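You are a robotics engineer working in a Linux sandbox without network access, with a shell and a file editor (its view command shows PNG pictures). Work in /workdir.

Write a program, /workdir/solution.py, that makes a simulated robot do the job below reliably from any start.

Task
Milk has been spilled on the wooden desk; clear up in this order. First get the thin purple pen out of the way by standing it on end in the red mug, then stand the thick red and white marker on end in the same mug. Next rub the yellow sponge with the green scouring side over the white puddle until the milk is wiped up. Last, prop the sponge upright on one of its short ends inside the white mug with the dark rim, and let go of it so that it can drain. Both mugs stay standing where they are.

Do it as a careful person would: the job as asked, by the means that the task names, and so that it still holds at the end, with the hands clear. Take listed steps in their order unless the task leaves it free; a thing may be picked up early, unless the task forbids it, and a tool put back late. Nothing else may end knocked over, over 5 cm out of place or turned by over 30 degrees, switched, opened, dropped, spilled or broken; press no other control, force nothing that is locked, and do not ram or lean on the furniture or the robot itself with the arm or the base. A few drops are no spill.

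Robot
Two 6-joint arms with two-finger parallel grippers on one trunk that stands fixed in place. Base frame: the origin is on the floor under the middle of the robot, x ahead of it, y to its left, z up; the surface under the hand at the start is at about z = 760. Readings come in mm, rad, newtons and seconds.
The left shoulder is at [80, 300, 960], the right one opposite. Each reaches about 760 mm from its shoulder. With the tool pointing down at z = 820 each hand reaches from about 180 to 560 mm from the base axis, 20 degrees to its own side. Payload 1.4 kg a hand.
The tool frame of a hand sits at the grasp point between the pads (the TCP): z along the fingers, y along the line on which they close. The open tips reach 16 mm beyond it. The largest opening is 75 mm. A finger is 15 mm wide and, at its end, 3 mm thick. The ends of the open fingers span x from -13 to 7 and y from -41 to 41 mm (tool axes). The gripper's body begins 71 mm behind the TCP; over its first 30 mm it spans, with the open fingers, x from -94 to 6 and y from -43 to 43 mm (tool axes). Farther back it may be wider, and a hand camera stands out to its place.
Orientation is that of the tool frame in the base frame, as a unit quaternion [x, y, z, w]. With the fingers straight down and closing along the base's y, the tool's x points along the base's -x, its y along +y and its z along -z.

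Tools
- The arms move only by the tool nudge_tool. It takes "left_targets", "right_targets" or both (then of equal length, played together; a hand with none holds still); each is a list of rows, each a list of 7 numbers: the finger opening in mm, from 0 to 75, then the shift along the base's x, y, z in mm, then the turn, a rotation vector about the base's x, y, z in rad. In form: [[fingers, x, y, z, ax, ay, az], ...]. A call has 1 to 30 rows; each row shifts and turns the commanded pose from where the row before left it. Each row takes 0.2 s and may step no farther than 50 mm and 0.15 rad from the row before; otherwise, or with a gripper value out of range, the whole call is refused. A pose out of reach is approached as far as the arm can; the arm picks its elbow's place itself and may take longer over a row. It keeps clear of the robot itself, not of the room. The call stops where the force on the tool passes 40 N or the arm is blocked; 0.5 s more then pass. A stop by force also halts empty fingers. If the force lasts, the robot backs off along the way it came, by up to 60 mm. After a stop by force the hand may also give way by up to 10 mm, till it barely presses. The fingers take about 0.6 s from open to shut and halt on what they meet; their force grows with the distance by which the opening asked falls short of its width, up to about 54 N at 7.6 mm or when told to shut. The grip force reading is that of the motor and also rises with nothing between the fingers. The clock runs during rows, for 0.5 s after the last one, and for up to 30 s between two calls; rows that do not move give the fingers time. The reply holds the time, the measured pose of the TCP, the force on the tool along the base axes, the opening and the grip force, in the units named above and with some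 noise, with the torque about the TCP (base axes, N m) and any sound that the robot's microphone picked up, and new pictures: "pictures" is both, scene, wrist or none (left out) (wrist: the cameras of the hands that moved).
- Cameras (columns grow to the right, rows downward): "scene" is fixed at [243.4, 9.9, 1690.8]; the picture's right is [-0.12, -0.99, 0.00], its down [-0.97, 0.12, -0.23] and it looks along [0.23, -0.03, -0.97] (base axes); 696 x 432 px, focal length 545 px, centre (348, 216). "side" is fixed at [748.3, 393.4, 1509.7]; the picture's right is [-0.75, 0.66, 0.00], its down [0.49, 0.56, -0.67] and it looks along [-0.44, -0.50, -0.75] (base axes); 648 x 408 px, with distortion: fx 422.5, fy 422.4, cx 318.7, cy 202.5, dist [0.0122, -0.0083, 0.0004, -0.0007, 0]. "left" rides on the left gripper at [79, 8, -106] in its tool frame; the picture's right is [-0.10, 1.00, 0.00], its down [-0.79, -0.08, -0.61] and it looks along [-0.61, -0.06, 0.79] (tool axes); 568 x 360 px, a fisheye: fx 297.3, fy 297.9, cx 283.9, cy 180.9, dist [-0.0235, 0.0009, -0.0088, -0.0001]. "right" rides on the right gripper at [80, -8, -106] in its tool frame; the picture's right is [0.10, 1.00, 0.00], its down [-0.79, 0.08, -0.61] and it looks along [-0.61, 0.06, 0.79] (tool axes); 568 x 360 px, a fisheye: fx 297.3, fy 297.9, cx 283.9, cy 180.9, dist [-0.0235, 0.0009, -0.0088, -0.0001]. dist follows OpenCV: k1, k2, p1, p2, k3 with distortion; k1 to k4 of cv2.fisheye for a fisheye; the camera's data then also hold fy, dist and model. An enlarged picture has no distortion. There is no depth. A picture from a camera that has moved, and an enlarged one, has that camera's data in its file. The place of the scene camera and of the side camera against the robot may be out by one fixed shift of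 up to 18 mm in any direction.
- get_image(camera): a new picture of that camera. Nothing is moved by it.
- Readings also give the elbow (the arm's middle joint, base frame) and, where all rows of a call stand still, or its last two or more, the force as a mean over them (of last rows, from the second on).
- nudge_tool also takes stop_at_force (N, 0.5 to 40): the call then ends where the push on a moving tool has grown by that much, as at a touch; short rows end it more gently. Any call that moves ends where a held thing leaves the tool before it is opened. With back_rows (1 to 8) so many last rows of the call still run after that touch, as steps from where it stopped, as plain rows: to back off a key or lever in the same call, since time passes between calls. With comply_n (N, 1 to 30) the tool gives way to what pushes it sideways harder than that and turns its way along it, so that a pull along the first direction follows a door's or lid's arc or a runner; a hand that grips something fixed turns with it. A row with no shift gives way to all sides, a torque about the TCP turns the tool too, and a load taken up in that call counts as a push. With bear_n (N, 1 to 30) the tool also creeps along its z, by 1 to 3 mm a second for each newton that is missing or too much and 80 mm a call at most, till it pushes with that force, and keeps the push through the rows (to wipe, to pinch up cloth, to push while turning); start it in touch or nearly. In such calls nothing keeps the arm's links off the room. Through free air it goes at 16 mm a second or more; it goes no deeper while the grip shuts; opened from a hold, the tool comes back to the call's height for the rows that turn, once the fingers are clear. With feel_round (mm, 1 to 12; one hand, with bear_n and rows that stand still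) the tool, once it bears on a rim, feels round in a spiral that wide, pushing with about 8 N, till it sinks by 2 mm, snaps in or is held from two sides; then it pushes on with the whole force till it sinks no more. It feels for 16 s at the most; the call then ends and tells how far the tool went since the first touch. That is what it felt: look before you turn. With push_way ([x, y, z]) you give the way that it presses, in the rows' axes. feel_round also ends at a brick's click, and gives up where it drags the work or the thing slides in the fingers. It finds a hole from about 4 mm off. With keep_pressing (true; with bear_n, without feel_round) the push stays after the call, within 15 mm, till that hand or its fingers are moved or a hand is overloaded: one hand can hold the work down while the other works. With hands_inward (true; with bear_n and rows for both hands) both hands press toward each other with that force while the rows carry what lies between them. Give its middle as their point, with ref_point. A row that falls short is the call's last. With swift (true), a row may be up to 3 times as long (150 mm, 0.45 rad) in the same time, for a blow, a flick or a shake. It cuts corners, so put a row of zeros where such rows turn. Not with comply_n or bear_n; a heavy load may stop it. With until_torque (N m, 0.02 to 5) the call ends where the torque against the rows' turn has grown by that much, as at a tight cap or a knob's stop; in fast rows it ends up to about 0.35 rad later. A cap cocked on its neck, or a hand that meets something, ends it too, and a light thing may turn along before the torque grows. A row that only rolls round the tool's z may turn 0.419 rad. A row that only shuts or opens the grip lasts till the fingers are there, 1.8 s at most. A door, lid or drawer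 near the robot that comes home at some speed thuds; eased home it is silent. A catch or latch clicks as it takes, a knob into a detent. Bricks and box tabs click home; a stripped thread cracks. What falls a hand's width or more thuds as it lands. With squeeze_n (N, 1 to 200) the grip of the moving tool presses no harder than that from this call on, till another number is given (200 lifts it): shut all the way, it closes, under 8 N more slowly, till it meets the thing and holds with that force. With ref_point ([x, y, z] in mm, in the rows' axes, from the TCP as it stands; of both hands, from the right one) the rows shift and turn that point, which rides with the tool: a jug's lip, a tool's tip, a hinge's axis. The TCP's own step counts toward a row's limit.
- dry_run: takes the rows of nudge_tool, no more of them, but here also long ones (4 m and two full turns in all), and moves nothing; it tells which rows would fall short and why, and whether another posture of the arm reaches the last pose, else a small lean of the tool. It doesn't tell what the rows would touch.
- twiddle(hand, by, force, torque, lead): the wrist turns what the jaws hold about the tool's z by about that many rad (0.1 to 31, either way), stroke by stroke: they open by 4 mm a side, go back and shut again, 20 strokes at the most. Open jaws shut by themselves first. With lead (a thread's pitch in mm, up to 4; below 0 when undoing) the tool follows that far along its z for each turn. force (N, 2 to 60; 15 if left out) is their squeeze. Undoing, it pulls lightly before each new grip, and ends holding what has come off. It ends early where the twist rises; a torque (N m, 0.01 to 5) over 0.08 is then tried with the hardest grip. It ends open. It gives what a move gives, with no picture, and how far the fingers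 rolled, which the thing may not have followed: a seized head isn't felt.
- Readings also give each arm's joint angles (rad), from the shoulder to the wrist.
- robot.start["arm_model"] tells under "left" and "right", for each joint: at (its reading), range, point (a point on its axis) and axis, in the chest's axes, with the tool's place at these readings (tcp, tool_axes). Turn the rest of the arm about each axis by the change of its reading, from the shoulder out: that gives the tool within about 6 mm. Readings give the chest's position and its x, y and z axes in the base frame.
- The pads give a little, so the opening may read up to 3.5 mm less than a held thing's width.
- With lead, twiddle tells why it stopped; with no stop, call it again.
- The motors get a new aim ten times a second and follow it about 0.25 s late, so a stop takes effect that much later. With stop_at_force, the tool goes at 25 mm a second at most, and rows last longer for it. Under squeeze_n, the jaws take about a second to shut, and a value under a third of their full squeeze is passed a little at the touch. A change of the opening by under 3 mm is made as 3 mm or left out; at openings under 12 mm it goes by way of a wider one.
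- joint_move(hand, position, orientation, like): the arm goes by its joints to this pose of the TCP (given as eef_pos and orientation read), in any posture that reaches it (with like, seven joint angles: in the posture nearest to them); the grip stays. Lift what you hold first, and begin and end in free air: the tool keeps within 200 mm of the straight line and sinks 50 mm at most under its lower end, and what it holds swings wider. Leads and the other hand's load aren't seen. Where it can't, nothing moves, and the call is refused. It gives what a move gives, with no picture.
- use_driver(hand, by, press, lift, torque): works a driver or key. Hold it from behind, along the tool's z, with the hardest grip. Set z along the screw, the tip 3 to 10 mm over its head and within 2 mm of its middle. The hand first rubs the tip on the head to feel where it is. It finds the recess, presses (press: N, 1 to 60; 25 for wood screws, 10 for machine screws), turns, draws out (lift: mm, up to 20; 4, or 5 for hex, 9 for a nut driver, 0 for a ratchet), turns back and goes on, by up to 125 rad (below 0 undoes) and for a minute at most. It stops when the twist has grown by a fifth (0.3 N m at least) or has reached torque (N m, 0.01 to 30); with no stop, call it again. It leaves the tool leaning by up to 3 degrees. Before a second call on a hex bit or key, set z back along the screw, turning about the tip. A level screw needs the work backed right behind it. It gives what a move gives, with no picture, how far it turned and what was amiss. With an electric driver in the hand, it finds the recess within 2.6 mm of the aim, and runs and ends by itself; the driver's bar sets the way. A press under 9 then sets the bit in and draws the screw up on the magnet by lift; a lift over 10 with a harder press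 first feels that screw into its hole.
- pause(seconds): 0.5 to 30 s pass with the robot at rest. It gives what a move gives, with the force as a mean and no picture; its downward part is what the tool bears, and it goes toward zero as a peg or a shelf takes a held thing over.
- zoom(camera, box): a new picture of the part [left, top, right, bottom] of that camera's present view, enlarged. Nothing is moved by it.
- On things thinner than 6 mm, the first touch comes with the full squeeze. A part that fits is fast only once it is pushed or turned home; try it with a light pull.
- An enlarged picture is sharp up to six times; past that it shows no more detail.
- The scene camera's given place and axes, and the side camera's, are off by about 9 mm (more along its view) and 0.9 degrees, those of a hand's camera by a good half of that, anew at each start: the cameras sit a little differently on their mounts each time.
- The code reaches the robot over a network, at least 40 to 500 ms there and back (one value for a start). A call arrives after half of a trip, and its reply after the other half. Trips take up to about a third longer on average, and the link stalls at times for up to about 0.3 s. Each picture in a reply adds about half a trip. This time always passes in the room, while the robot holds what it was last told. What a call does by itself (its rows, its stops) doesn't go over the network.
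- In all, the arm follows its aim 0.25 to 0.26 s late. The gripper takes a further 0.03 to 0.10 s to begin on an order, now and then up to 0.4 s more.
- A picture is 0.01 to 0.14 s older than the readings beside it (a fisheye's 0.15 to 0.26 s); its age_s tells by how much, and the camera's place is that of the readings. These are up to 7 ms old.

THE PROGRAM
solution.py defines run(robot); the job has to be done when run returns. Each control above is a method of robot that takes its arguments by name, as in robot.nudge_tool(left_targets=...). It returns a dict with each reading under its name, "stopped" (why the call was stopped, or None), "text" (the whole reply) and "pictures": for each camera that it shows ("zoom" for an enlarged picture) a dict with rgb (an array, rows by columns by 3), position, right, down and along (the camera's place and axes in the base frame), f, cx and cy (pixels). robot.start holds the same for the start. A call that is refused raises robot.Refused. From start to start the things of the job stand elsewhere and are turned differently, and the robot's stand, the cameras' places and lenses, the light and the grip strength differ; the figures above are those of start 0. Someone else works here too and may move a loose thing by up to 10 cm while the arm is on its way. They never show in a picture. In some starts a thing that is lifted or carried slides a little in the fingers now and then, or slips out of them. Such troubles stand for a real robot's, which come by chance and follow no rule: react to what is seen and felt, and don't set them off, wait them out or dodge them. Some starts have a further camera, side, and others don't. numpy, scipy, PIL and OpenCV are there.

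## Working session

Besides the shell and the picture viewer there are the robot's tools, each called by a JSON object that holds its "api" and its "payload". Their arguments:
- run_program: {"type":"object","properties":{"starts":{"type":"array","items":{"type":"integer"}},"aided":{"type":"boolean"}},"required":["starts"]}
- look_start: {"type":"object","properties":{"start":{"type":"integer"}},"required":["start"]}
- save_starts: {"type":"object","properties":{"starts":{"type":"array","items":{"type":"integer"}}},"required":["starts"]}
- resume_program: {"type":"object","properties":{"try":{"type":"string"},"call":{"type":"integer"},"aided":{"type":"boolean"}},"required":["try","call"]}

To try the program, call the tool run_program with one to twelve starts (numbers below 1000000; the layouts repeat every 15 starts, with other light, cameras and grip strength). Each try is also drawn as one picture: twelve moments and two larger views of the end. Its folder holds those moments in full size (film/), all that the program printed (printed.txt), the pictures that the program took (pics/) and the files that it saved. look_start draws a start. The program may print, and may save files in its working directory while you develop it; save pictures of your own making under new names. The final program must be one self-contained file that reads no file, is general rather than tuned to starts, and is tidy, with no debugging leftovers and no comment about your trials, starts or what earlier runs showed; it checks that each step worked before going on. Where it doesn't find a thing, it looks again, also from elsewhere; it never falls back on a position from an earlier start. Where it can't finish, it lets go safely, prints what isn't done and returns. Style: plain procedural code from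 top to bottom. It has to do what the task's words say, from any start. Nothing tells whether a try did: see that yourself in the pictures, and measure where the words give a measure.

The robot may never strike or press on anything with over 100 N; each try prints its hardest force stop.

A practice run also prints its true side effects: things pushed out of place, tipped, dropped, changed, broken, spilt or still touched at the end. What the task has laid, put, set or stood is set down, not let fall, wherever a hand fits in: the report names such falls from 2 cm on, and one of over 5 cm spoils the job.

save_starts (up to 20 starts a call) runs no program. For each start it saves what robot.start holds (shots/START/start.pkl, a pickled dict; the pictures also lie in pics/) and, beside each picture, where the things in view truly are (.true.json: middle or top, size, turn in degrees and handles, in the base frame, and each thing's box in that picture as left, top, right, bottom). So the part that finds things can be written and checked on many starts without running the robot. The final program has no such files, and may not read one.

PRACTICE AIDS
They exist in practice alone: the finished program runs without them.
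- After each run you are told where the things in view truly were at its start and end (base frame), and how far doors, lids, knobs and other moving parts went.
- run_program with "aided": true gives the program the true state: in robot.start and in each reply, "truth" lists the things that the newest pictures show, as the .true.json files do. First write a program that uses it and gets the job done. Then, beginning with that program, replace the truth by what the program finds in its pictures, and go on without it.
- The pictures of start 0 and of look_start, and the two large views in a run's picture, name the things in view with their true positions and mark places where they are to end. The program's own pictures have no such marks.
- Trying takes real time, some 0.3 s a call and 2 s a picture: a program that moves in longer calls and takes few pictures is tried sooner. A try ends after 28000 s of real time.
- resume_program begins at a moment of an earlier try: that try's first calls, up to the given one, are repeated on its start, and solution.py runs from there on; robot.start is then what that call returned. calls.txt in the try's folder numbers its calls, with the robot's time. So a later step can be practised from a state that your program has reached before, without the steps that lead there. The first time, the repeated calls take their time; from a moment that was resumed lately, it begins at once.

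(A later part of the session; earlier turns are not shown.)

```bash
cd /workdir; wc -l src/*; cat > tmp/p.py <<'E'
import sys,re,glob
# p.py RUN from to [t]
L=open(glob.glob(f'/workdir/runs/{sys.argv[1]}*/printed.txt')[0]).read().split('\n'); a,b=int(sys.argv[2]),int(sys.argv[3]); n=0; last={}
for l in L:
    m=re.match(r'(\d+) t=',l)
    if m: n=int(m[1])
    if 'truth' in l:
        T={k:(c,t) for k,c,t in eval(l.split('truth')[1])}; ch={k:v for k,v in T.items() if last.get(k)!=v}; last.update(T)
        if ch and a<=n<=b: print('     TRUE',' '.join(f'{k} {[int(x) for x in v[0]]} {v[1] or ""}' for k,v in ch.items()))
        continue
    if a<=n<=b:
        if 'locate' in l and re.search(r'q=0\.[0-3]',l) and len(sys.argv)<5: continue
        l=re.sub(r'F \[(.*?), (.*?), (.*?)\]',r'Fz \3',l); l=re.sub(r' +',' ',l); l=l.replace('survey/survey','survey').replace('stand_in_mug/come_to_mug','come').replace('steer/glide','steer'); l=re.sub(r' x \[.*?\]$','',l) if 'locate' in l else l
        print(l)
E
python tmp/p.py 008 0 75
```

```text
   18 src/a_head.py
   98 src/b_geom.py
   94 src/c_shapes.py
  323 src/d_vision.py
  211 src/e_plan.py
  107 src/f_motion.py
  146 src/g_look.py
  213 src/h_job.py
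   61 src/z_dev.py
 1271 total
1 t=1.6 l get_ready/park/travel n=5 [290.3 350.9 961.1] lag [0.3 0.9 1.1] [ 0.3 0.3 -0.3] Fz 0.5 o 75.1 0.2 
     TRUE pen [545, 30, 765]  mug [579, 118, 807]  marker pen [448, 143, 769]  sponge [603, -89, 776]  enamel mug [529, -210, 800] 
3 t=3.4 r get_ready/park/travel n=5 [ 292.6 -350.8 956.7] lag [ 2.6 -0.8 -3.3] [-0.1 0.2 -0.1] Fz 0.6 o 75.1 0.1 
 [0] locate pen q=0.87 [571.2 29.2 764.4]
 [0] locate marker q=0.87 [471.7 144.9 769.1]
 [0] locate sponge q=0.95 [628.6 -93.6 775.8]
 [0] locate red mug q=0.56 [587.8 114.7 855.2]
 [0] locate white mug q=0.59 [ 541.2 -229.8 840.2]
 [1] locate white mug q=0.51 [ 540.7 -229.6 840.7]
 handle white mug 44
 [2] locate red mug q=0.67 [587.5 113.9 856.8]
 handle red mug 12
SURVEY 3.4 lying ['pen', 'marker', 'sponge', 'red mug', 'white mug'] standing [] puddle 4988 [489.1 -72.1 760. ]
PLAN pen end 0.18 left [-0.3 40.1 0. ] (20, 0) cpu 0.1
8 t=9.9 l pick_up/travel n=13 [513.9 31.8 889.1] lag [-6.5 2.3 3. ] [-0.1 0.5 -0.3] Fz 0.2 o 31.6 0.1 
     TRUE mug [553, 133, 807] 
 [3] locate pen q=0.89 [558.4 5. 779.3]
10 t=11.8 l pick_up/steer n=4 [512.6 4.4 846.7] lag [-1.8 2.9 3.6] [-0.2 0.4 -0.6] Fz 0.8 o 31.6 0.0 
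 [4] locate pen q=0.90 [543.8 7.6 780.3]
12 t=13.4 l pick_up/steer n=3 [495.6 2.7 814.3] lag [ 0.6 -0.4 5.9] [-0.5 0.1 -0.3] Fz 1.2 o 31.6 0.1 
 [5] locate pen q=0.88 [541.2 10.7 779.2]
14 t=14.8 l pick_up/steer n=2 [486. 10.4 799.1] lag [-3.9 1. -4. ] [ 0.4 1. -0.4] Fz -3.8 o 31.6 0.2 
 [6] locate pen q=0.86 [546. 13.2 778.9]
16 t=16.3 l pick_up/steer n=2 [496.6 8.6 806.4] lag [-2.9 -1.5 5.8] [-0.4 -0.3 -0.2] Fz 1.3 o 31.6 0.0 
17 t=17.3 l pick_up/touch_down/glide n=2 [497.1 9.8 797.6] lag [-2.4 -0.3 3. ] [-0.1 0.1 -0.1] Fz 1.3 o 31.6 0.0 
18 t=18.3 l pick_up/touch_down/glide n=2 [497.4 9.1 792.5] lag [-2.1 -1. 3.9] [-0.1 0.1 -0.1] Fz 0.5 o 31.6 0.1 
19 t=19.3 l pick_up/touch_down/glide n=2 [497.7 8.6 791.1] lag [-1.8 -1.5 8.5] [-0.1 -0. -0.2] Fz 3.8 o 31.6 0.1 
20 t=20.3 l pick_up/touch_down/glide n=2 [497.6 8.5 790.4] lag [-1.9 -1.6 13.8] [-0.1 -0. -0. ] Fz 6.7 o 31.3 0.1 
21 t=21.3 l pick_up/touch_down/glide n=2 [497.6 8.2 791.2] lag [-1.9 -1.9 7.7] [-0. -0. -0.2] Fz 4.3 o 31.6 0.0 
22 t=23.1 l pick_up/set_fingers n=1 [501. 5.5 790.5] lag [ 1.5 -4.6 7. ] [-0.8 -0.9 -0.2] Fz 2.4 o 8.9 30.6 
     TRUE pen [546, 20, 765] 46
23 t=24.5 l pick_up/rise/glide n=4 [496.6 11.8 862.4] lag [-2.9 1.7 -7.6] [ 0.4 0.7 -0.1] Fz -1.3 o 8.9 30.7 
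     TRUE pen [540, 26, 835] 44
 [7] held pen q=0.61 [-28. -0.5 41.3] foot [-79.9 -0.4 80.4] pitch 53.0
SIDE pen 0.13 (-138, [-0.12, 0.05, 0.99], array([0., 0., 0.]), 'release', np.float64(3.0))
25 t=29.9 l come/travel n=22 [ 488.1 63.6 1034.3] lag [-1. 0.6 0.6] [-1.1 0.3 0.2] Fz -0.5 o 8.9 30.7 
     TRUE pen [512, 78, 990] 94
 [8] held pen q=0.66 [-27. 0.2 40.4] foot [-79.6 0.1 78.5] pitch 54.1
 [8] locate red mug q=0.72 [533.5 102.7 867.1]
SIDE pen 0.08 (-138, [-0.12, 0.05, 0.99], array([0., 0., 0.]), 'release', np.float64(3.0))
27 t=31.7 l come/steer n=4 [ 499.5 99.5 1017.8] lag [ 0.7 -3.3 -5.5] [-0.2 0.9 -0.2] Fz 0.8 o 8.9 30.4 
     TRUE pen [522, 112, 971] 95
 [9] held pen q=0.76 [-23.9 -0.1 38.5] foot [-75.3 -0.5 78.4] pitch 52.2
 [9] locate red mug q=0.69 [539.3 110. 866.8]
29 t=33.3 l come/steer n=3 [508.7 110.8 990.8] lag [-0.7 -0.4 0.3] [ 0.2 -0. 0.3] Fz 0.6 o 8.9 29.6 
     TRUE pen [530, 123, 944] 94
 [10] held pen q=0.78 [-23.2 -0. 36.6] foot [-74.2 -0.8 76.9] pitch 51.7
 [10] locate red mug q=0.73 [538.6 112.5 865.6]
31 t=35.3 l stand_in_mug/glide n=5 [512.4 109. 959.7] lag [-1.7 -0.2 8. ] [-0.2 -0.6 0.2] Fz 1.8 o 8.9 30.7 
     TRUE pen [534, 121, 913] 93
 [11] held pen q=0.76 [-21.4 0.1 34.8] foot [-72.1 -0.7 75.5] pitch 51.3
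 [11] locate red mug q=0.83 [535.6 115.9 865.5]
33 t=37.9 l stand_in_mug/glide n=8 [522.1 105.6 886.1] lag [-0.8 0. 7.7] [-0.1 -0.6 0.3] Fz 0.6 o 8.9 30.1 
     TRUE pen [544, 119, 839] 93
 [12] held pen q=0.67 [-21.5 0.3 35.1] foot [-71.7 0.1 76.5] pitch 50.5
 [12] locate red mug q=0.90 [528.5 123.2 861.5]
35 t=39.2 l stand_in_mug/let_go/set_fingers n=1 [522.3 105.3 886.2] lag [-0.6 -0.3 7.8] [-0.2 -0.8 0.2] Fz 1.0 o 31.9 0.1 
     TRUE pen [526, 111, 829] 98
36 t=40.8 l stand_in_mug/let_go/glide n=5 [522.5 105.8 939.2] lag [-0.4 0.2 -9.2] [0.8 0.4 0.1] Fz -2.1 o 31.9 0.0 
     TRUE pen [522, 115, 828] 93
 [13] locate red mug q=0.73 [536.6 118.3 859.4]
 [13] standing pen q=1.00 [521.2 106.8 834.8] x [0.13, -0.18, 0.98]
38 t=46.0 l survey/park/travel n=21 [291.7 352.9 959.4] lag [ 1.7 2.9 -0.6] [ 0.4 -0.2 -0.4] Fz -0.6 o 75.1 0.1 
 [14] locate marker q=0.89 [471.6 144.9 769.1]
 [14] locate sponge q=0.95 [628.6 -93.5 775.8]
 [14] locate red mug q=0.63 [561.3 131.3 855.2]
 [14] locate white mug q=0.57 [ 541.1 -230. 840.2]
 [15] locate white mug q=0.51 [ 540.7 -229.8 840.6]
 handle white mug 44
 [16] locate red mug q=0.68 [560.9 129.9 856.7]
 handle red mug 12
 [16] standing pen q=1.00 [545.4 117.5 830.1] x [-0.3, -0.13, 0.94]
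SURVEY 46.0 lying ['marker', 'sponge', 'red mug', 'white mug'] standing ['pen'] puddle 4988 [489.1 -72.1 760. ]
PLAN marker end 0.34 left [63. 34.4 0. ] (20, 0) cpu 0.9
42 t=52.0 l pick_up/travel n=10 [448.2 97.1 886.3] lag [ 0.1 -1.9 -0.4] [-0.7 0.1 -0.3] Fz -1.3 o 41.9 0.1 
 [17] locate marker q=0.82 [456.4 123.1 763.6]
44 t=54.1 l pick_up/steer n=5 [438.5 77.4 832.4] lag [ 2.5 -0.4 5.8] [-0.2 -0.7 -0.4] Fz 2.2 o 41.9 0.1 
 [18] locate marker q=0.70 [449.6 126.7 761. ]
46 t=55.9 l pick_up/steer n=4 [430.4 80.6 789.4] lag [4.1 0.7 6.6] [-0.2 -0.7 -0.1] Fz 2.4 o 41.9 0.0 
     TRUE pen [519, 123, 828] 85
 [19] locate marker q=0.60 [446.9 132.9 761.1]
48 t=57.3 l pick_up/steer n=2 [423.8 86.1 779.9] lag [ 1.8 1.2 -0.1] [0.3 0.1 0. ] Fz 0.4 o 41.9 0.1 
 [20] locate marker q=0.59 [447.4 135.4 762.6]
50 t=58.8 l pick_up/steer n=2 [424.5 87.6 779.5] lag [-1. 0.9 3.2] [ 0.3 0.1 -0.3] Fz 1.6 o 41.9 0.1 
51 t=59.8 l pick_up/touch_down/glide n=2 [424.8 87.2 779. ] lag [-0.7 0.5 8.7] [ 0.3 -0.1 -0.3] Fz 3.5 o 41.9 0.1 
52 t=60.8 l pick_up/touch_down/glide n=2 [424.8 87.3 779.3] lag [-0.7 0.6 6.5] [ 0.3 -0.1 -0.3] Fz 2.9 o 41.9 0.0 
53 t=62.8 l pick_up/set_fingers n=1 [427.9 84.8 778.4] lag [ 2.4 -1.9 5.6] [-0.4 -0.8 -0.2] Fz 1.9 o 19.2 20.6 
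     TRUE marker pen [452, 142, 769] 1
54 t=64.4 l pick_up/rise/glide n=5 [423.8 88.5 864.6] lag [-1.7 1.8 -5.4] [ 0.9 0.8 -0.1] Fz -2.3 o 19.2 20.4 
     TRUE marker pen [447, 145, 855] 3
 [21] held marker q=0.54 [-36.9 -1.3 43.8] foot [-91. -0.7 84.1] pitch 53.3
SIDE marker 0.32 (-132, [-0.22, 0.08, 0.97], array([12., 0., 0.]), 'release', np.float64(3.0))
56 t=70.9 l come/travel n=26 [ 459.6 92.3 1022.2] lag [-0.9 2.2 0.8] [-0.9 0.4 0.3] Fz -0.8 o 19.2 20.8 
     TRUE marker pen [486, 103, 975] 97
 [22] held marker q=0.57 [-33.8 -0.5 42. ] foot [-87.3 -0.9 83.2] pitch 52.4
 [22] locate red mug q=0.58 [542. 107.8 850.3]
SIDE marker 0.32 (-132, [-0.22, 0.09, 0.97], array([12., 0., 0.]), 'release', np.float64(3.0))
58 t=72.9 l come/steer n=4 [ 502.5 115. 1017.8] lag [ 0.4 -0.8 4.3] [ 0. -0.4 0.2] Fz 1.4 o 19.2 20.9 
     TRUE marker pen [527, 123, 968] 96
 [23] held marker q=0.52 [-34.6 -0.6 42.5] foot [-88.7 -0.6 83. ] pitch 53.2
 [23] locate red mug q=0.66 [542.8 111. 850.3]
60 t=74.5 l come/steer n=3 [504.7 113.8 981.4] lag [-2.9 -2.5 7.2] [-0.9 -0.5 -0. ] Fz 2.3 o 19.2 20.9 
     TRUE marker pen [529, 122, 932] 96
 [24] held marker q=0.52 [-34.2 -0.7 41.4] foot [-88.2 -0.8 81.9] pitch 53.2
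 [24] locate red mug q=0.65 [541.4 113.2 850.6]
62 t=75.9 l come/steer n=2 [509.1 120.7 975. ] lag [-1.5 -1.7 6.3] [-0.6 -0.5 0.2] Fz 0.6 o 19.2 21.0 
     TRUE marker pen [534, 129, 925] 97
 [25] held marker q=0.59 [-33.1 -0.4 41. ] foot [-86.6 -0.3 82.1] pitch 52.5
 [25] locate red mug q=0.68 [538.9 116.1 850.8]
64 t=77.4 l come/steer n=2 [506.9 122.4 969.2] lag [-0.2 -1.5 0.4] [ 0. -0.4 0.1] Fz -0.1 o 19.2 21.0 
     TRUE marker pen [531, 131, 918] 96
 [26] held marker q=0.63 [-34.2 -0.5 41.5] foot [-88.3 -0.4 82. ] pitch 53.1
 [26] locate red mug q=0.64 [537.9 117.6 850.7]
66 t=79.0 l stand_in_mug/glide n=3 [511. 120.6 955.2] lag [-0.6 -1.5 6.6] [-0.4 -0.8 0.1] Fz 0.9 o 19.2 21.5 
     TRUE marker pen [535, 129, 905] 96
 [27] held marker q=0.53 [-33.8 -0.4 41.1] foot [-87.6 -0.1 81.9] pitch 52.9
 [27] locate red mug q=0.67 [536.8 118.3 850.7]
68 t=81.6 l stand_in_mug/glide n=8 [527.2 115.1 885. ] lag [-0.6 -0.5 9.1] [-0. -0.9 0.4] Fz 0.9 o 19.2 21.2 
     TRUE pen [519, 123, 828] 86 marker pen [552, 124, 835] 96
 [28] held marker q=0.47 [-32.7 -0.4 40.4] foot [-86.1 -0.1 81.6] pitch 52.4
 [28] locate red mug q=0.88 [528.7 124.7 860.5]
70 t=83.0 l stand_in_mug/let_go/set_fingers n=1 [528.5 114. 885.5] lag [ 0.7 -1.6 9.6] [ 0.1 -0.8 -0.1] Fz 1.7 o 42.4 0.0 
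     TRUE pen [519, 124, 827] 90 marker pen [533, 113, 830] 114
71 t=84.7 l stand_in_mug/let_go/glide n=5 [528.5 116.4 939.4] lag [ 0.7 0.8 -6.5] [ 1.1 0.5 -0.2] Fz -2.0 o 42.4 0.1 
     TRUE pen [519, 126, 827] 92 marker pen [532, 117, 829] 115
 [29] locate red mug q=0.74 [536.5 119.3 859. ]
 [29] standing marker q=1.00 [540. 108.2 831.7] x [0.41, -0.16, 0.9]
73 t=90.1 l survey/park/travel n=22 [290.5 351.1 960.8] lag [0.5 1.1 0.8] [ 0.7 -0.7 -0.3] Fz 1.0 o 75.1 0.0 
 [30] locate sponge q=0.95 [628.6 -93.5 775.8]
 [30] locate red mug q=0.63 [561.7 131.2 855.2]
 [30] locate white mug q=0.57 [ 541.3 -230.1 840.2]
 [31] locate white mug q=0.52 [ 540.5 -230.1 840.5]
 handle white mug 44
 [32] locate red mug q=0.68 [560.9 129.8 856.6]
 handle red mug 12
 [32] standing pen q=0.86 [540.1 134.6 830.4] x [-0.26, -0.17, 0.95]
 [32] standing marker q=1.00 [565.7 116.2 833.2] x [0.13, -0.26, 0.96]
SURVEY 90.1 lying ['sponge', 'red mug', 'white mug'] standing ['pen', 'marker'] puddle 4988 [489.1 -72.1 760. ]
PLAN sponge middle 0.19 right [-1.6 40.1 0. ] (45.4, 9) cpu 0.1
PLAN sponge middle 0.19 right [-1.6 40.1 0. ] (45.4, 9) cpu 0.1
```

```bash
cd /workdir; python tmp/p.py 008 76 160
```

```text
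77 t=96.9 r pick_up/travel n=13 [619.4 -94.5 897.9] lag [-1.9 -1.2 2.5] [0.1 0.2 0.6] Fz -0.8 o 75.1 0.0 
 [33] locate sponge q=0.93 [602. -94.2 771.6]
79 t=98.7 r pick_up/steer n=4 [599.1 -95. 836.1] lag [ 2.5 -1.8 -7.7] [-0.4 0.8 -0.7] Fz -1.0 o 75.1 0.1 
 [34] locate sponge q=0.97 [604. -91. 771.7]
81 t=100.2 r pick_up/steer n=2 [597.4 -90. 828.6] lag [ 3. -0.9 3.5] [ 0.2 -0. 0.2] Fz 0.2 o 75.1 0.0 
 [35] locate sponge q=0.97 [604.7 -90.5 771. ]
83 t=102.3 r pick_up/steer n=6 [596.6 -89.4 785.3] lag [2.1 0.3 8.3] [ 0.3 -0.1 0.2] Fz 0.4 o 75.1 0.0 
 [36] locate sponge q=0.86 [608.5 -87.8 770.1]
85 t=105.5 r pick_up/set_fingers n=1 [599.7 -88.4 786.5] lag [5.2 1.3 9.5] [ 0.5 -1.3 0. ] Fz 1.2 o 39.2 6.6 
     TRUE sponge [604, -89, 777] 
86 t=107.2 r pick_up/rise/glide n=5 [593.5 -92.5 830.6] lag [ -1. -2.8 -39.4] [-0.5 1. 0.2] Fz -0.3 o 39.2 6.1 stopped in row 3 (right hand): the held thing left the tool; the commanded pose is now the measured one 
     TRUE sponge [598, -92, 817] 
Setback: the right hand was stopped: stopped in row 3 (right hand): the held thing left the tool; the commanded pose is now the measured one
87 t=108.6 r recover/glide n=4 [592. -93.7 898.3] lag [-1.5 -1.2 -7.7] [-0.5 0.9 -0. ] Fz -3.4 o 39.2 5.4 
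     TRUE sponge [596, -93, 884] 
88 t=111.5 r recover/lay_down/travel n=9 [454.1 36.2 870.5] lag [ 1.3 -2.5 6.1] [ 0.4 -0.1 0.3] Fz 0.5 o 39.2 5.5 
     TRUE sponge [458, 40, 856] 
 [37] held sponge q=0.68 [ 5.9 -0.5 22.8] foot [-28.8 -0.1 54.5] pitch 47.6
90 t=114.0 r recover/lay_down/steer n=5 [449.7 39.7 800.3] lag [ 1.9 -1.1 5.8] [ 0.3 -0. 0.1] Fz 2.3 o 39.2 5.3 
     TRUE sponge [456, 41, 786] 
91 t=115.0 r recover/lay_down/touch_down/glide n=2 [450.1 40.4 795.7] lag [ 2.3 -0.4 7.2] [0.4 0. 0.1] Fz 0.9 o 39.2 5.9 
     TRUE sponge [456, 42, 781] 
92 t=116.0 r recover/lay_down/touch_down/glide n=2 [450.8 42.1 791.8] lag [3. 1.3 9.3] [ 0.6 -0.2 0.1] Fz 3.2 o 39.2 5.4 
     TRUE sponge [457, 43, 778] 
93 t=117.1 r recover/lay_down/touch_down/glide n=2 [452. 42.9 789.6] lag [ 4.2 2.1 13.1] [ 0.9 -0.6 0.1] Fz 3.1 o 39.2 6.0 
     TRUE sponge [457, 44, 777] 
94 t=118.1 r recover/lay_down/touch_down/glide n=2 [451.7 42.5 789.3] lag [3.9 1.7 9.9] [ 0.8 -0.6 0. ] Fz 1.8 o 39.2 6.3 
     TRUE sponge [457, 43, 777] 
95 t=119.1 r recover/lay_down/let_go/set_fingers n=1 [451.6 42.4 789.1] lag [3.8 1.6 9.7] [ 0.7 -0.6 -0. ] Fz 2.1 o 75.1 0.0 
     TRUE sponge [458, 44, 776] 
96 t=120.7 r recover/lay_down/let_go/glide n=5 [444.7 38.8 840.5] lag [-3.1 -2. -8.9] [-0.8 0.7 0.3] Fz -2.7 o 75.1 0.1 
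     TRUE sponge [457, 42, 776] 
97 t=121.9 r recover/park/rise/glide n=3 [446.2 39.3 870.9] lag [-1.6 -1.5 -9.1] [-0.7 0.7 0.2] Fz -1.9 o 75.1 0.0 
98 t=125.6 r recover/park/travel n=15 [ 292. -349.1 959.1] lag [ 2. 0.9 -0.9] [-0.6 -0.1 -0.4] Fz 0.6 o 75.1 0.1 
 [38] locate sponge q=0.95 [479.4 42.1 775.8]
 [38] locate red mug q=0.63 [561.7 131.4 855.2]
 [38] locate white mug q=0.59 [ 541.3 -230. 840.2]
 [39] locate white mug q=0.52 [ 540.9 -229.9 840.6]
 handle white mug 44
 [40] locate red mug q=0.66 [561. 129.8 856.6]
 handle red mug 12
 [40] standing pen q=1.00 [540.3 131.9 829.8] x [-0.26, -0.21, 0.94]
 [40] standing marker q=1.00 [565.8 116.2 833.1] x [0.13, -0.26, 0.96]
SURVEY 125.6 lying ['sponge', 'red mug', 'white mug'] standing ['pen', 'marker'] puddle 4988 [489.1 -72.1 760. ]
 milk left 5123.25
PLAN sponge middle 0.03 left [10.8 40.1 0. ] (45.4, 9) cpu 0.2
PLAN sponge middle 0.03 left [10.8 40.1 0. ] (45.4, 9) cpu 0.2
103 t=132.4 l pick_up/travel n=12 [471.7 41.1 897.7] lag [-0.5 0.4 2.3] [ 0.7 -0.4 -0.3] Fz 0.3 o 75.1 0.1 
 [42] locate sponge q=0.94 [462.6 14.7 787.9]
105 t=134.2 l pick_up/steer n=4 [457.4 13.8 865.5] lag [1.5 1.4 5.3] [ 0.3 -0.4 -0. ] Fz 1.4 o 75.1 0.1 
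 [43] locate sponge q=0.96 [461.4 16.3 782.7]
107 t=135.8 l pick_up/steer n=3 [456.9 13.3 828.5] lag [4.2 0.2 5.6] [-0.1 -0.9 0.4] Fz 1.5 o 75.1 0.1 
 [44] locate sponge q=0.96 [457.4 20. 782.7]
109 t=137.1 l pick_up/steer n=2 [446.8 21.8 814.6] lag [ 1.1 3.7 -6.1] [1.1 0.4 0.3] Fz -1.1 o 75.1 0.1 
 [45] locate sponge q=0.95 [457.5 21.8 784.5]
111 t=138.4 l pick_up/steer n=2 [448.9 20.9 824.2] lag [-0.5 4.7 -9.9] [1.2 0.2 0.3] Fz -1.8 o 75.1 0.1 
 [46] locate sponge q=0.98 [458.1 21.2 784.5]
113 t=140.2 l pick_up/steer n=4 [456.1 13.5 812. ] lag [ 4.5 -0.9 8. ] [-0.1 -1.3 0.2] Fz 2.7 o 75.1 0.1 
     TRUE sponge [457, 43, 776] 
 [47] locate sponge q=0.96 [456.6 22.5 782.9]
Setback: the fingers have not come down beside the sponge
115 t=141.9 l recover/park/rise/glide n=4 [451. 17.7 873.9] lag [-0.6 3.3 -6.1] [1.1 0.1 0.1] Fz -1.2 o 75.1 0.0 
     TRUE sponge [456, 45, 776] 
116 t=145.6 l recover/park/travel n=15 [292.6 354. 961.3] lag [2.6 4. 1.3] [ 0.9 -1.1 -0.1] Fz -0.9 o 75.1 0.0 
 [48] locate sponge q=0.95 [478.7 44.8 775.7]
 [48] locate red mug q=0.62 [561.7 131.2 855.2]
 [48] locate white mug q=0.56 [ 541.2 -229.9 840.2]
 [49] locate white mug q=0.53 [ 540.9 -229.8 840.7]
 handle white mug 44
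 [50] locate red mug q=0.67 [560.9 129.8 856.6]
 handle red mug 12
 [50] standing pen q=0.91 [540.2 131.9 829.9] x [-0.26, -0.21, 0.94]
 [50] standing marker q=1.00 [565.8 116.2 833.2] x [0.13, -0.26, 0.96]
SURVEY 145.6 lying ['sponge', 'red mug', 'white mug'] standing ['pen', 'marker'] puddle 4988 [489.1 -72.1 760. ]
 milk left 5123.25
PLAN sponge middle 0.02 left [14.7 40.1 0. ] (45.4, 9) cpu 0.2
PLAN sponge middle 0.02 left [14.7 40.1 0. ] (45.4, 9) cpu 0.2
121 t=152.3 l pick_up/travel n=12 [469.6 42.2 899.7] lag [-2.1 -0.7 4.4] [ 0.5 -0.3 -0.5] Fz -0.3 o 75.1 0.0 
 [52] locate sponge q=0.95 [462.4 16.5 786.9]
123 t=154.0 l pick_up/steer n=4 [454.4 17.9 859.8] lag [-3. 3. 2.7] [ 0.5 -0.1 -0.1] Fz -0.8 o 75.1 0.1 
 [53] locate sponge q=0.95 [459.6 19.2 782.2]
125 t=155.6 l pick_up/steer n=3 [457.4 14.3 831.1] lag [1.8 0.4 6. ] [-0. -0.7 0.4] Fz 2.1 o 75.1 0.1 
 [54] locate sponge q=0.97 [456.4 21.7 780.8]
127 t=156.9 l pick_up/steer n=2 [446.9 22.5 814.3] lag [-0.5 3.4 -4. ] [0.9 0.4 0.1] Fz -0.2 o 75.1 0.0 
 [55] locate sponge q=0.95 [456.6 24. 783.2]
129 t=158.5 l pick_up/steer n=3 [452.6 18.7 806.1] lag [2.4 0.4 9.3] [ 0.2 -1.1 0.1] Fz 3.3 o 75.1 0.0 
 [56] locate sponge q=0.94 [455.5 25.4 782.6]
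Setback: the fingers have not come down beside the sponge
131 t=160.2 l recover/park/rise/glide n=4 [451.4 20.8 872.6] lag [ 1.2 2.5 -7.4] [ 1.2 -0.1 0. ] Fz -2.4 o 75.1 0.1 
     TRUE sponge [456, 44, 776] 
132 t=163.8 l recover/park/travel n=15 [292.8 351.7 963. ] lag [2.8 1.7 3. ] [ 1.2 -1.5 -0.1] Fz 1.5 o 75.1 0.0 
 [57] locate sponge q=0.95 [478.6 44.4 775.8]
 [57] locate red mug q=0.63 [561.7 131.3 855.2]
 [57] locate white mug q=0.56 [ 541.1 -230. 840.2]
 [58] locate white mug q=0.53 [ 540.7 -230. 840.6]
 handle white mug 44
 [59] locate red mug q=0.68 [560.9 129.8 856.7]
 handle red mug 12
 [59] standing pen q=0.86 [540.2 131.9 829.9] x [-0.26, -0.21, 0.94]
 [59] standing marker q=1.00 [565.7 116.2 833.2] x [0.13, -0.26, 0.96]
SURVEY 163.8 lying ['sponge', 'red mug', 'white mug'] standing ['pen', 'marker'] puddle 4988 [489.1 -72.1 760. ]
 milk left 5123.25
PLAN sponge middle 0.02 right [14.5 40.1 0. ] (45.4, 9) cpu 0.2
PLAN sponge middle 0.02 right [14.5 40.1 0. ] (45.4, 9) cpu 0.2
137 t=170.7 r pick_up/travel n=15 [470.3 41.5 898.1] lag [-1.2 -1.1 2.7] [-0. 0.5 0.2] Fz -0.4 o 75.1 0.0 
 [61] locate sponge q=0.93 [457.5 38.8 771.9]
139 t=172.5 r pick_up/steer n=4 [454.9 37.7 849.1] lag [ 3. -0.1 5.3] [ 0.5 -0.3 -0.4] Fz 1.9 o 75.1 0.1 
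 [62] locate sponge q=0.96 [457.9 41.8 771.4]
141 t=174.0 r pick_up/steer n=3 [449.8 40.5 817.3] lag [2. 0.8 5.7] [ 0.5 -0.5 0.1] Fz 3.2 o 75.1 0.1 
 [63] locate sponge q=0.96 [459.5 43.8 771.3]
143 t=176.1 r pick_up/steer n=5 [451.1 42.1 783.1] lag [0.8 1.3 7.9] [ 0.4 -0.4 0. ] Fz 2.0 o 75.1 0.0 
 [64] locate sponge q=0.86 [461.8 46.2 771.4]
145 t=179.2 r pick_up/set_fingers n=1 [453.2 42.5 783.8] lag [2.9 1.7 8.6] [ 0.7 -0.9 -0.2] Fz 2.2 o 39.2 6.7 
     TRUE sponge [457, 45, 777] 
146 t=180.8 r pick_up/rise/glide n=5 [447.7 35.8 824.9] lag [ -2.6 -5. -45.1] [-0.7 0.4 -0.1] Fz 0.4 o 39.2 6.3 stopped in row 3 (right hand): the held thing left the tool; the commanded pose is now the measured one 
     TRUE sponge [451, 39, 814] 
Setback: the right hand was stopped: stopped in row 3 (right hand): the held thing left the tool; the commanded pose is now the measured one
147 t=182.2 r recover/glide n=4 [443.9 33.7 900.2] lag [-3.8 -2.1 -5.6] [-0.7 0.8 0.2] Fz -1.9 o 39.2 6.3 
     TRUE sponge [448, 37, 889] 
148 t=184.1 r recover/lay_down/travel n=4 [451.6 39.3 873.8] lag [-1.2 0.6 8. ] [ 0.3 -0.3 0.1] Fz 0.1 o 39.2 6.8 
     TRUE sponge [456, 42, 863] 
 [65] held sponge q=0.64 [ 3.6 -0.7 19.1] foot [-30.8 -0.7 51.2] pitch 46.9
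150 t=186.4 r recover/lay_down/steer n=5 [450.7 41.8 797.3] lag [0. 3.5 7.9] [ 0.8 0. -0.2] Fz -1.0 o 39.2 6.0 
     TRUE sponge [456, 44, 787] 
151 t=187.4 r recover/lay_down/touch_down/glide n=2 [450. 42. 790.7] lag [-0.7 3.7 7.3] [ 0.8 0. -0.2] Fz 2.6 o 39.2 6.3 
     TRUE sponge [455, 44, 781] 
152 t=188.4 r recover/lay_down/touch_down/glide n=2 [451.2 43. 787.3] lag [0.5 4.7 9.9] [ 1.1 -0.2 -0.1] Fz 2.4 o 39.2 6.3 
     TRUE sponge [456, 45, 778] 
153 t=189.5 r recover/lay_down/touch_down/glide n=2 [453.1 43.2 784.8] lag [ 2.4 4.9 13.4] [ 1.2 -0.6 -0.1] Fz 4.2 o 39.2 7.0 
     TRUE sponge [457, 45, 777] 
154 t=190.5 r recover/lay_down/touch_down/glide n=2 [454.3 43.7 782.8] lag [ 3.6 5.4 17.4] [ 1.4 -0.9 -0.1] Fz 4.4 o 39.2 7.0 
     TRUE sponge [458, 46, 777] 
155 t=191.6 r recover/lay_down/touch_down/glide n=2 [454.5 43.1 782.9] lag [ 3.8 4.8 10.4] [ 1.4 -0.9 -0.1] Fz 2.7 o 39.2 7.0 
156 t=192.6 r recover/lay_down/let_go/set_fingers n=1 [453.6 42.8 782.3] lag [2.9 4.5 9.8] [ 1.3 -0.8 -0.2] Fz 1.7 o 75.1 0.1 
     TRUE sponge [458, 45, 776] 
157 t=194.2 r recover/lay_down/let_go/glide n=5 [448.2 37.1 833. ] lag [-2.5 -1.2 -9.5] [-0.6 0.9 0. ] Fz -2.6 o 75.1 0.0 
     TRUE sponge [456, 42, 776] 
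158 t=195.4 r recover/park/rise/glide n=3 [447.4 37.8 870.3] lag [-3.3 -0.5 -9.7] [-0.5 0.6 0.2] Fz -2.0 o 75.1 0.1 
159 t=199.0 r recover/park/travel n=15 [ 293. -349.7 962.6] lag [3. 0.3 2.6] [-0.6 0.1 -0.4] Fz 0.9 o 75.1 0.1 
 [66] locate sponge q=0.95 [478.9 41.9 775.8]
 [66] locate red mug q=0.63 [561.7 131.2 855.2]
 [66] locate white mug q=0.59 [ 541.2 -230. 840.2]
 [67] locate white mug q=0.51 [ 540.7 -229.9 840.6]
 handle white mug 44
 [68] locate red mug q=0.66 [560.9 129.9 856.6]
 handle red mug 12
 [68] standing pen q=0.86 [540.1 134.6 830.4] x [-0.26, -0.17, 0.95]
 [68] standing marker q=1.00 [565.7 116.3 833.2] x [0.13, -0.26, 0.96]
SURVEY 199.0 lying ['sponge', 'red mug', 'white mug'] standing ['pen', 'marker'] puddle 4988 [489.1 -72.1 760. ]
 milk left 5123.25
PLAN sponge middle 0.02 left [12.3 40.1 0. ] (45.4, 9) cpu 0.2
PLAN sponge middle 0.02 left [12.3 40.1 0. ] (45.4, 9) cpu 0.2
```

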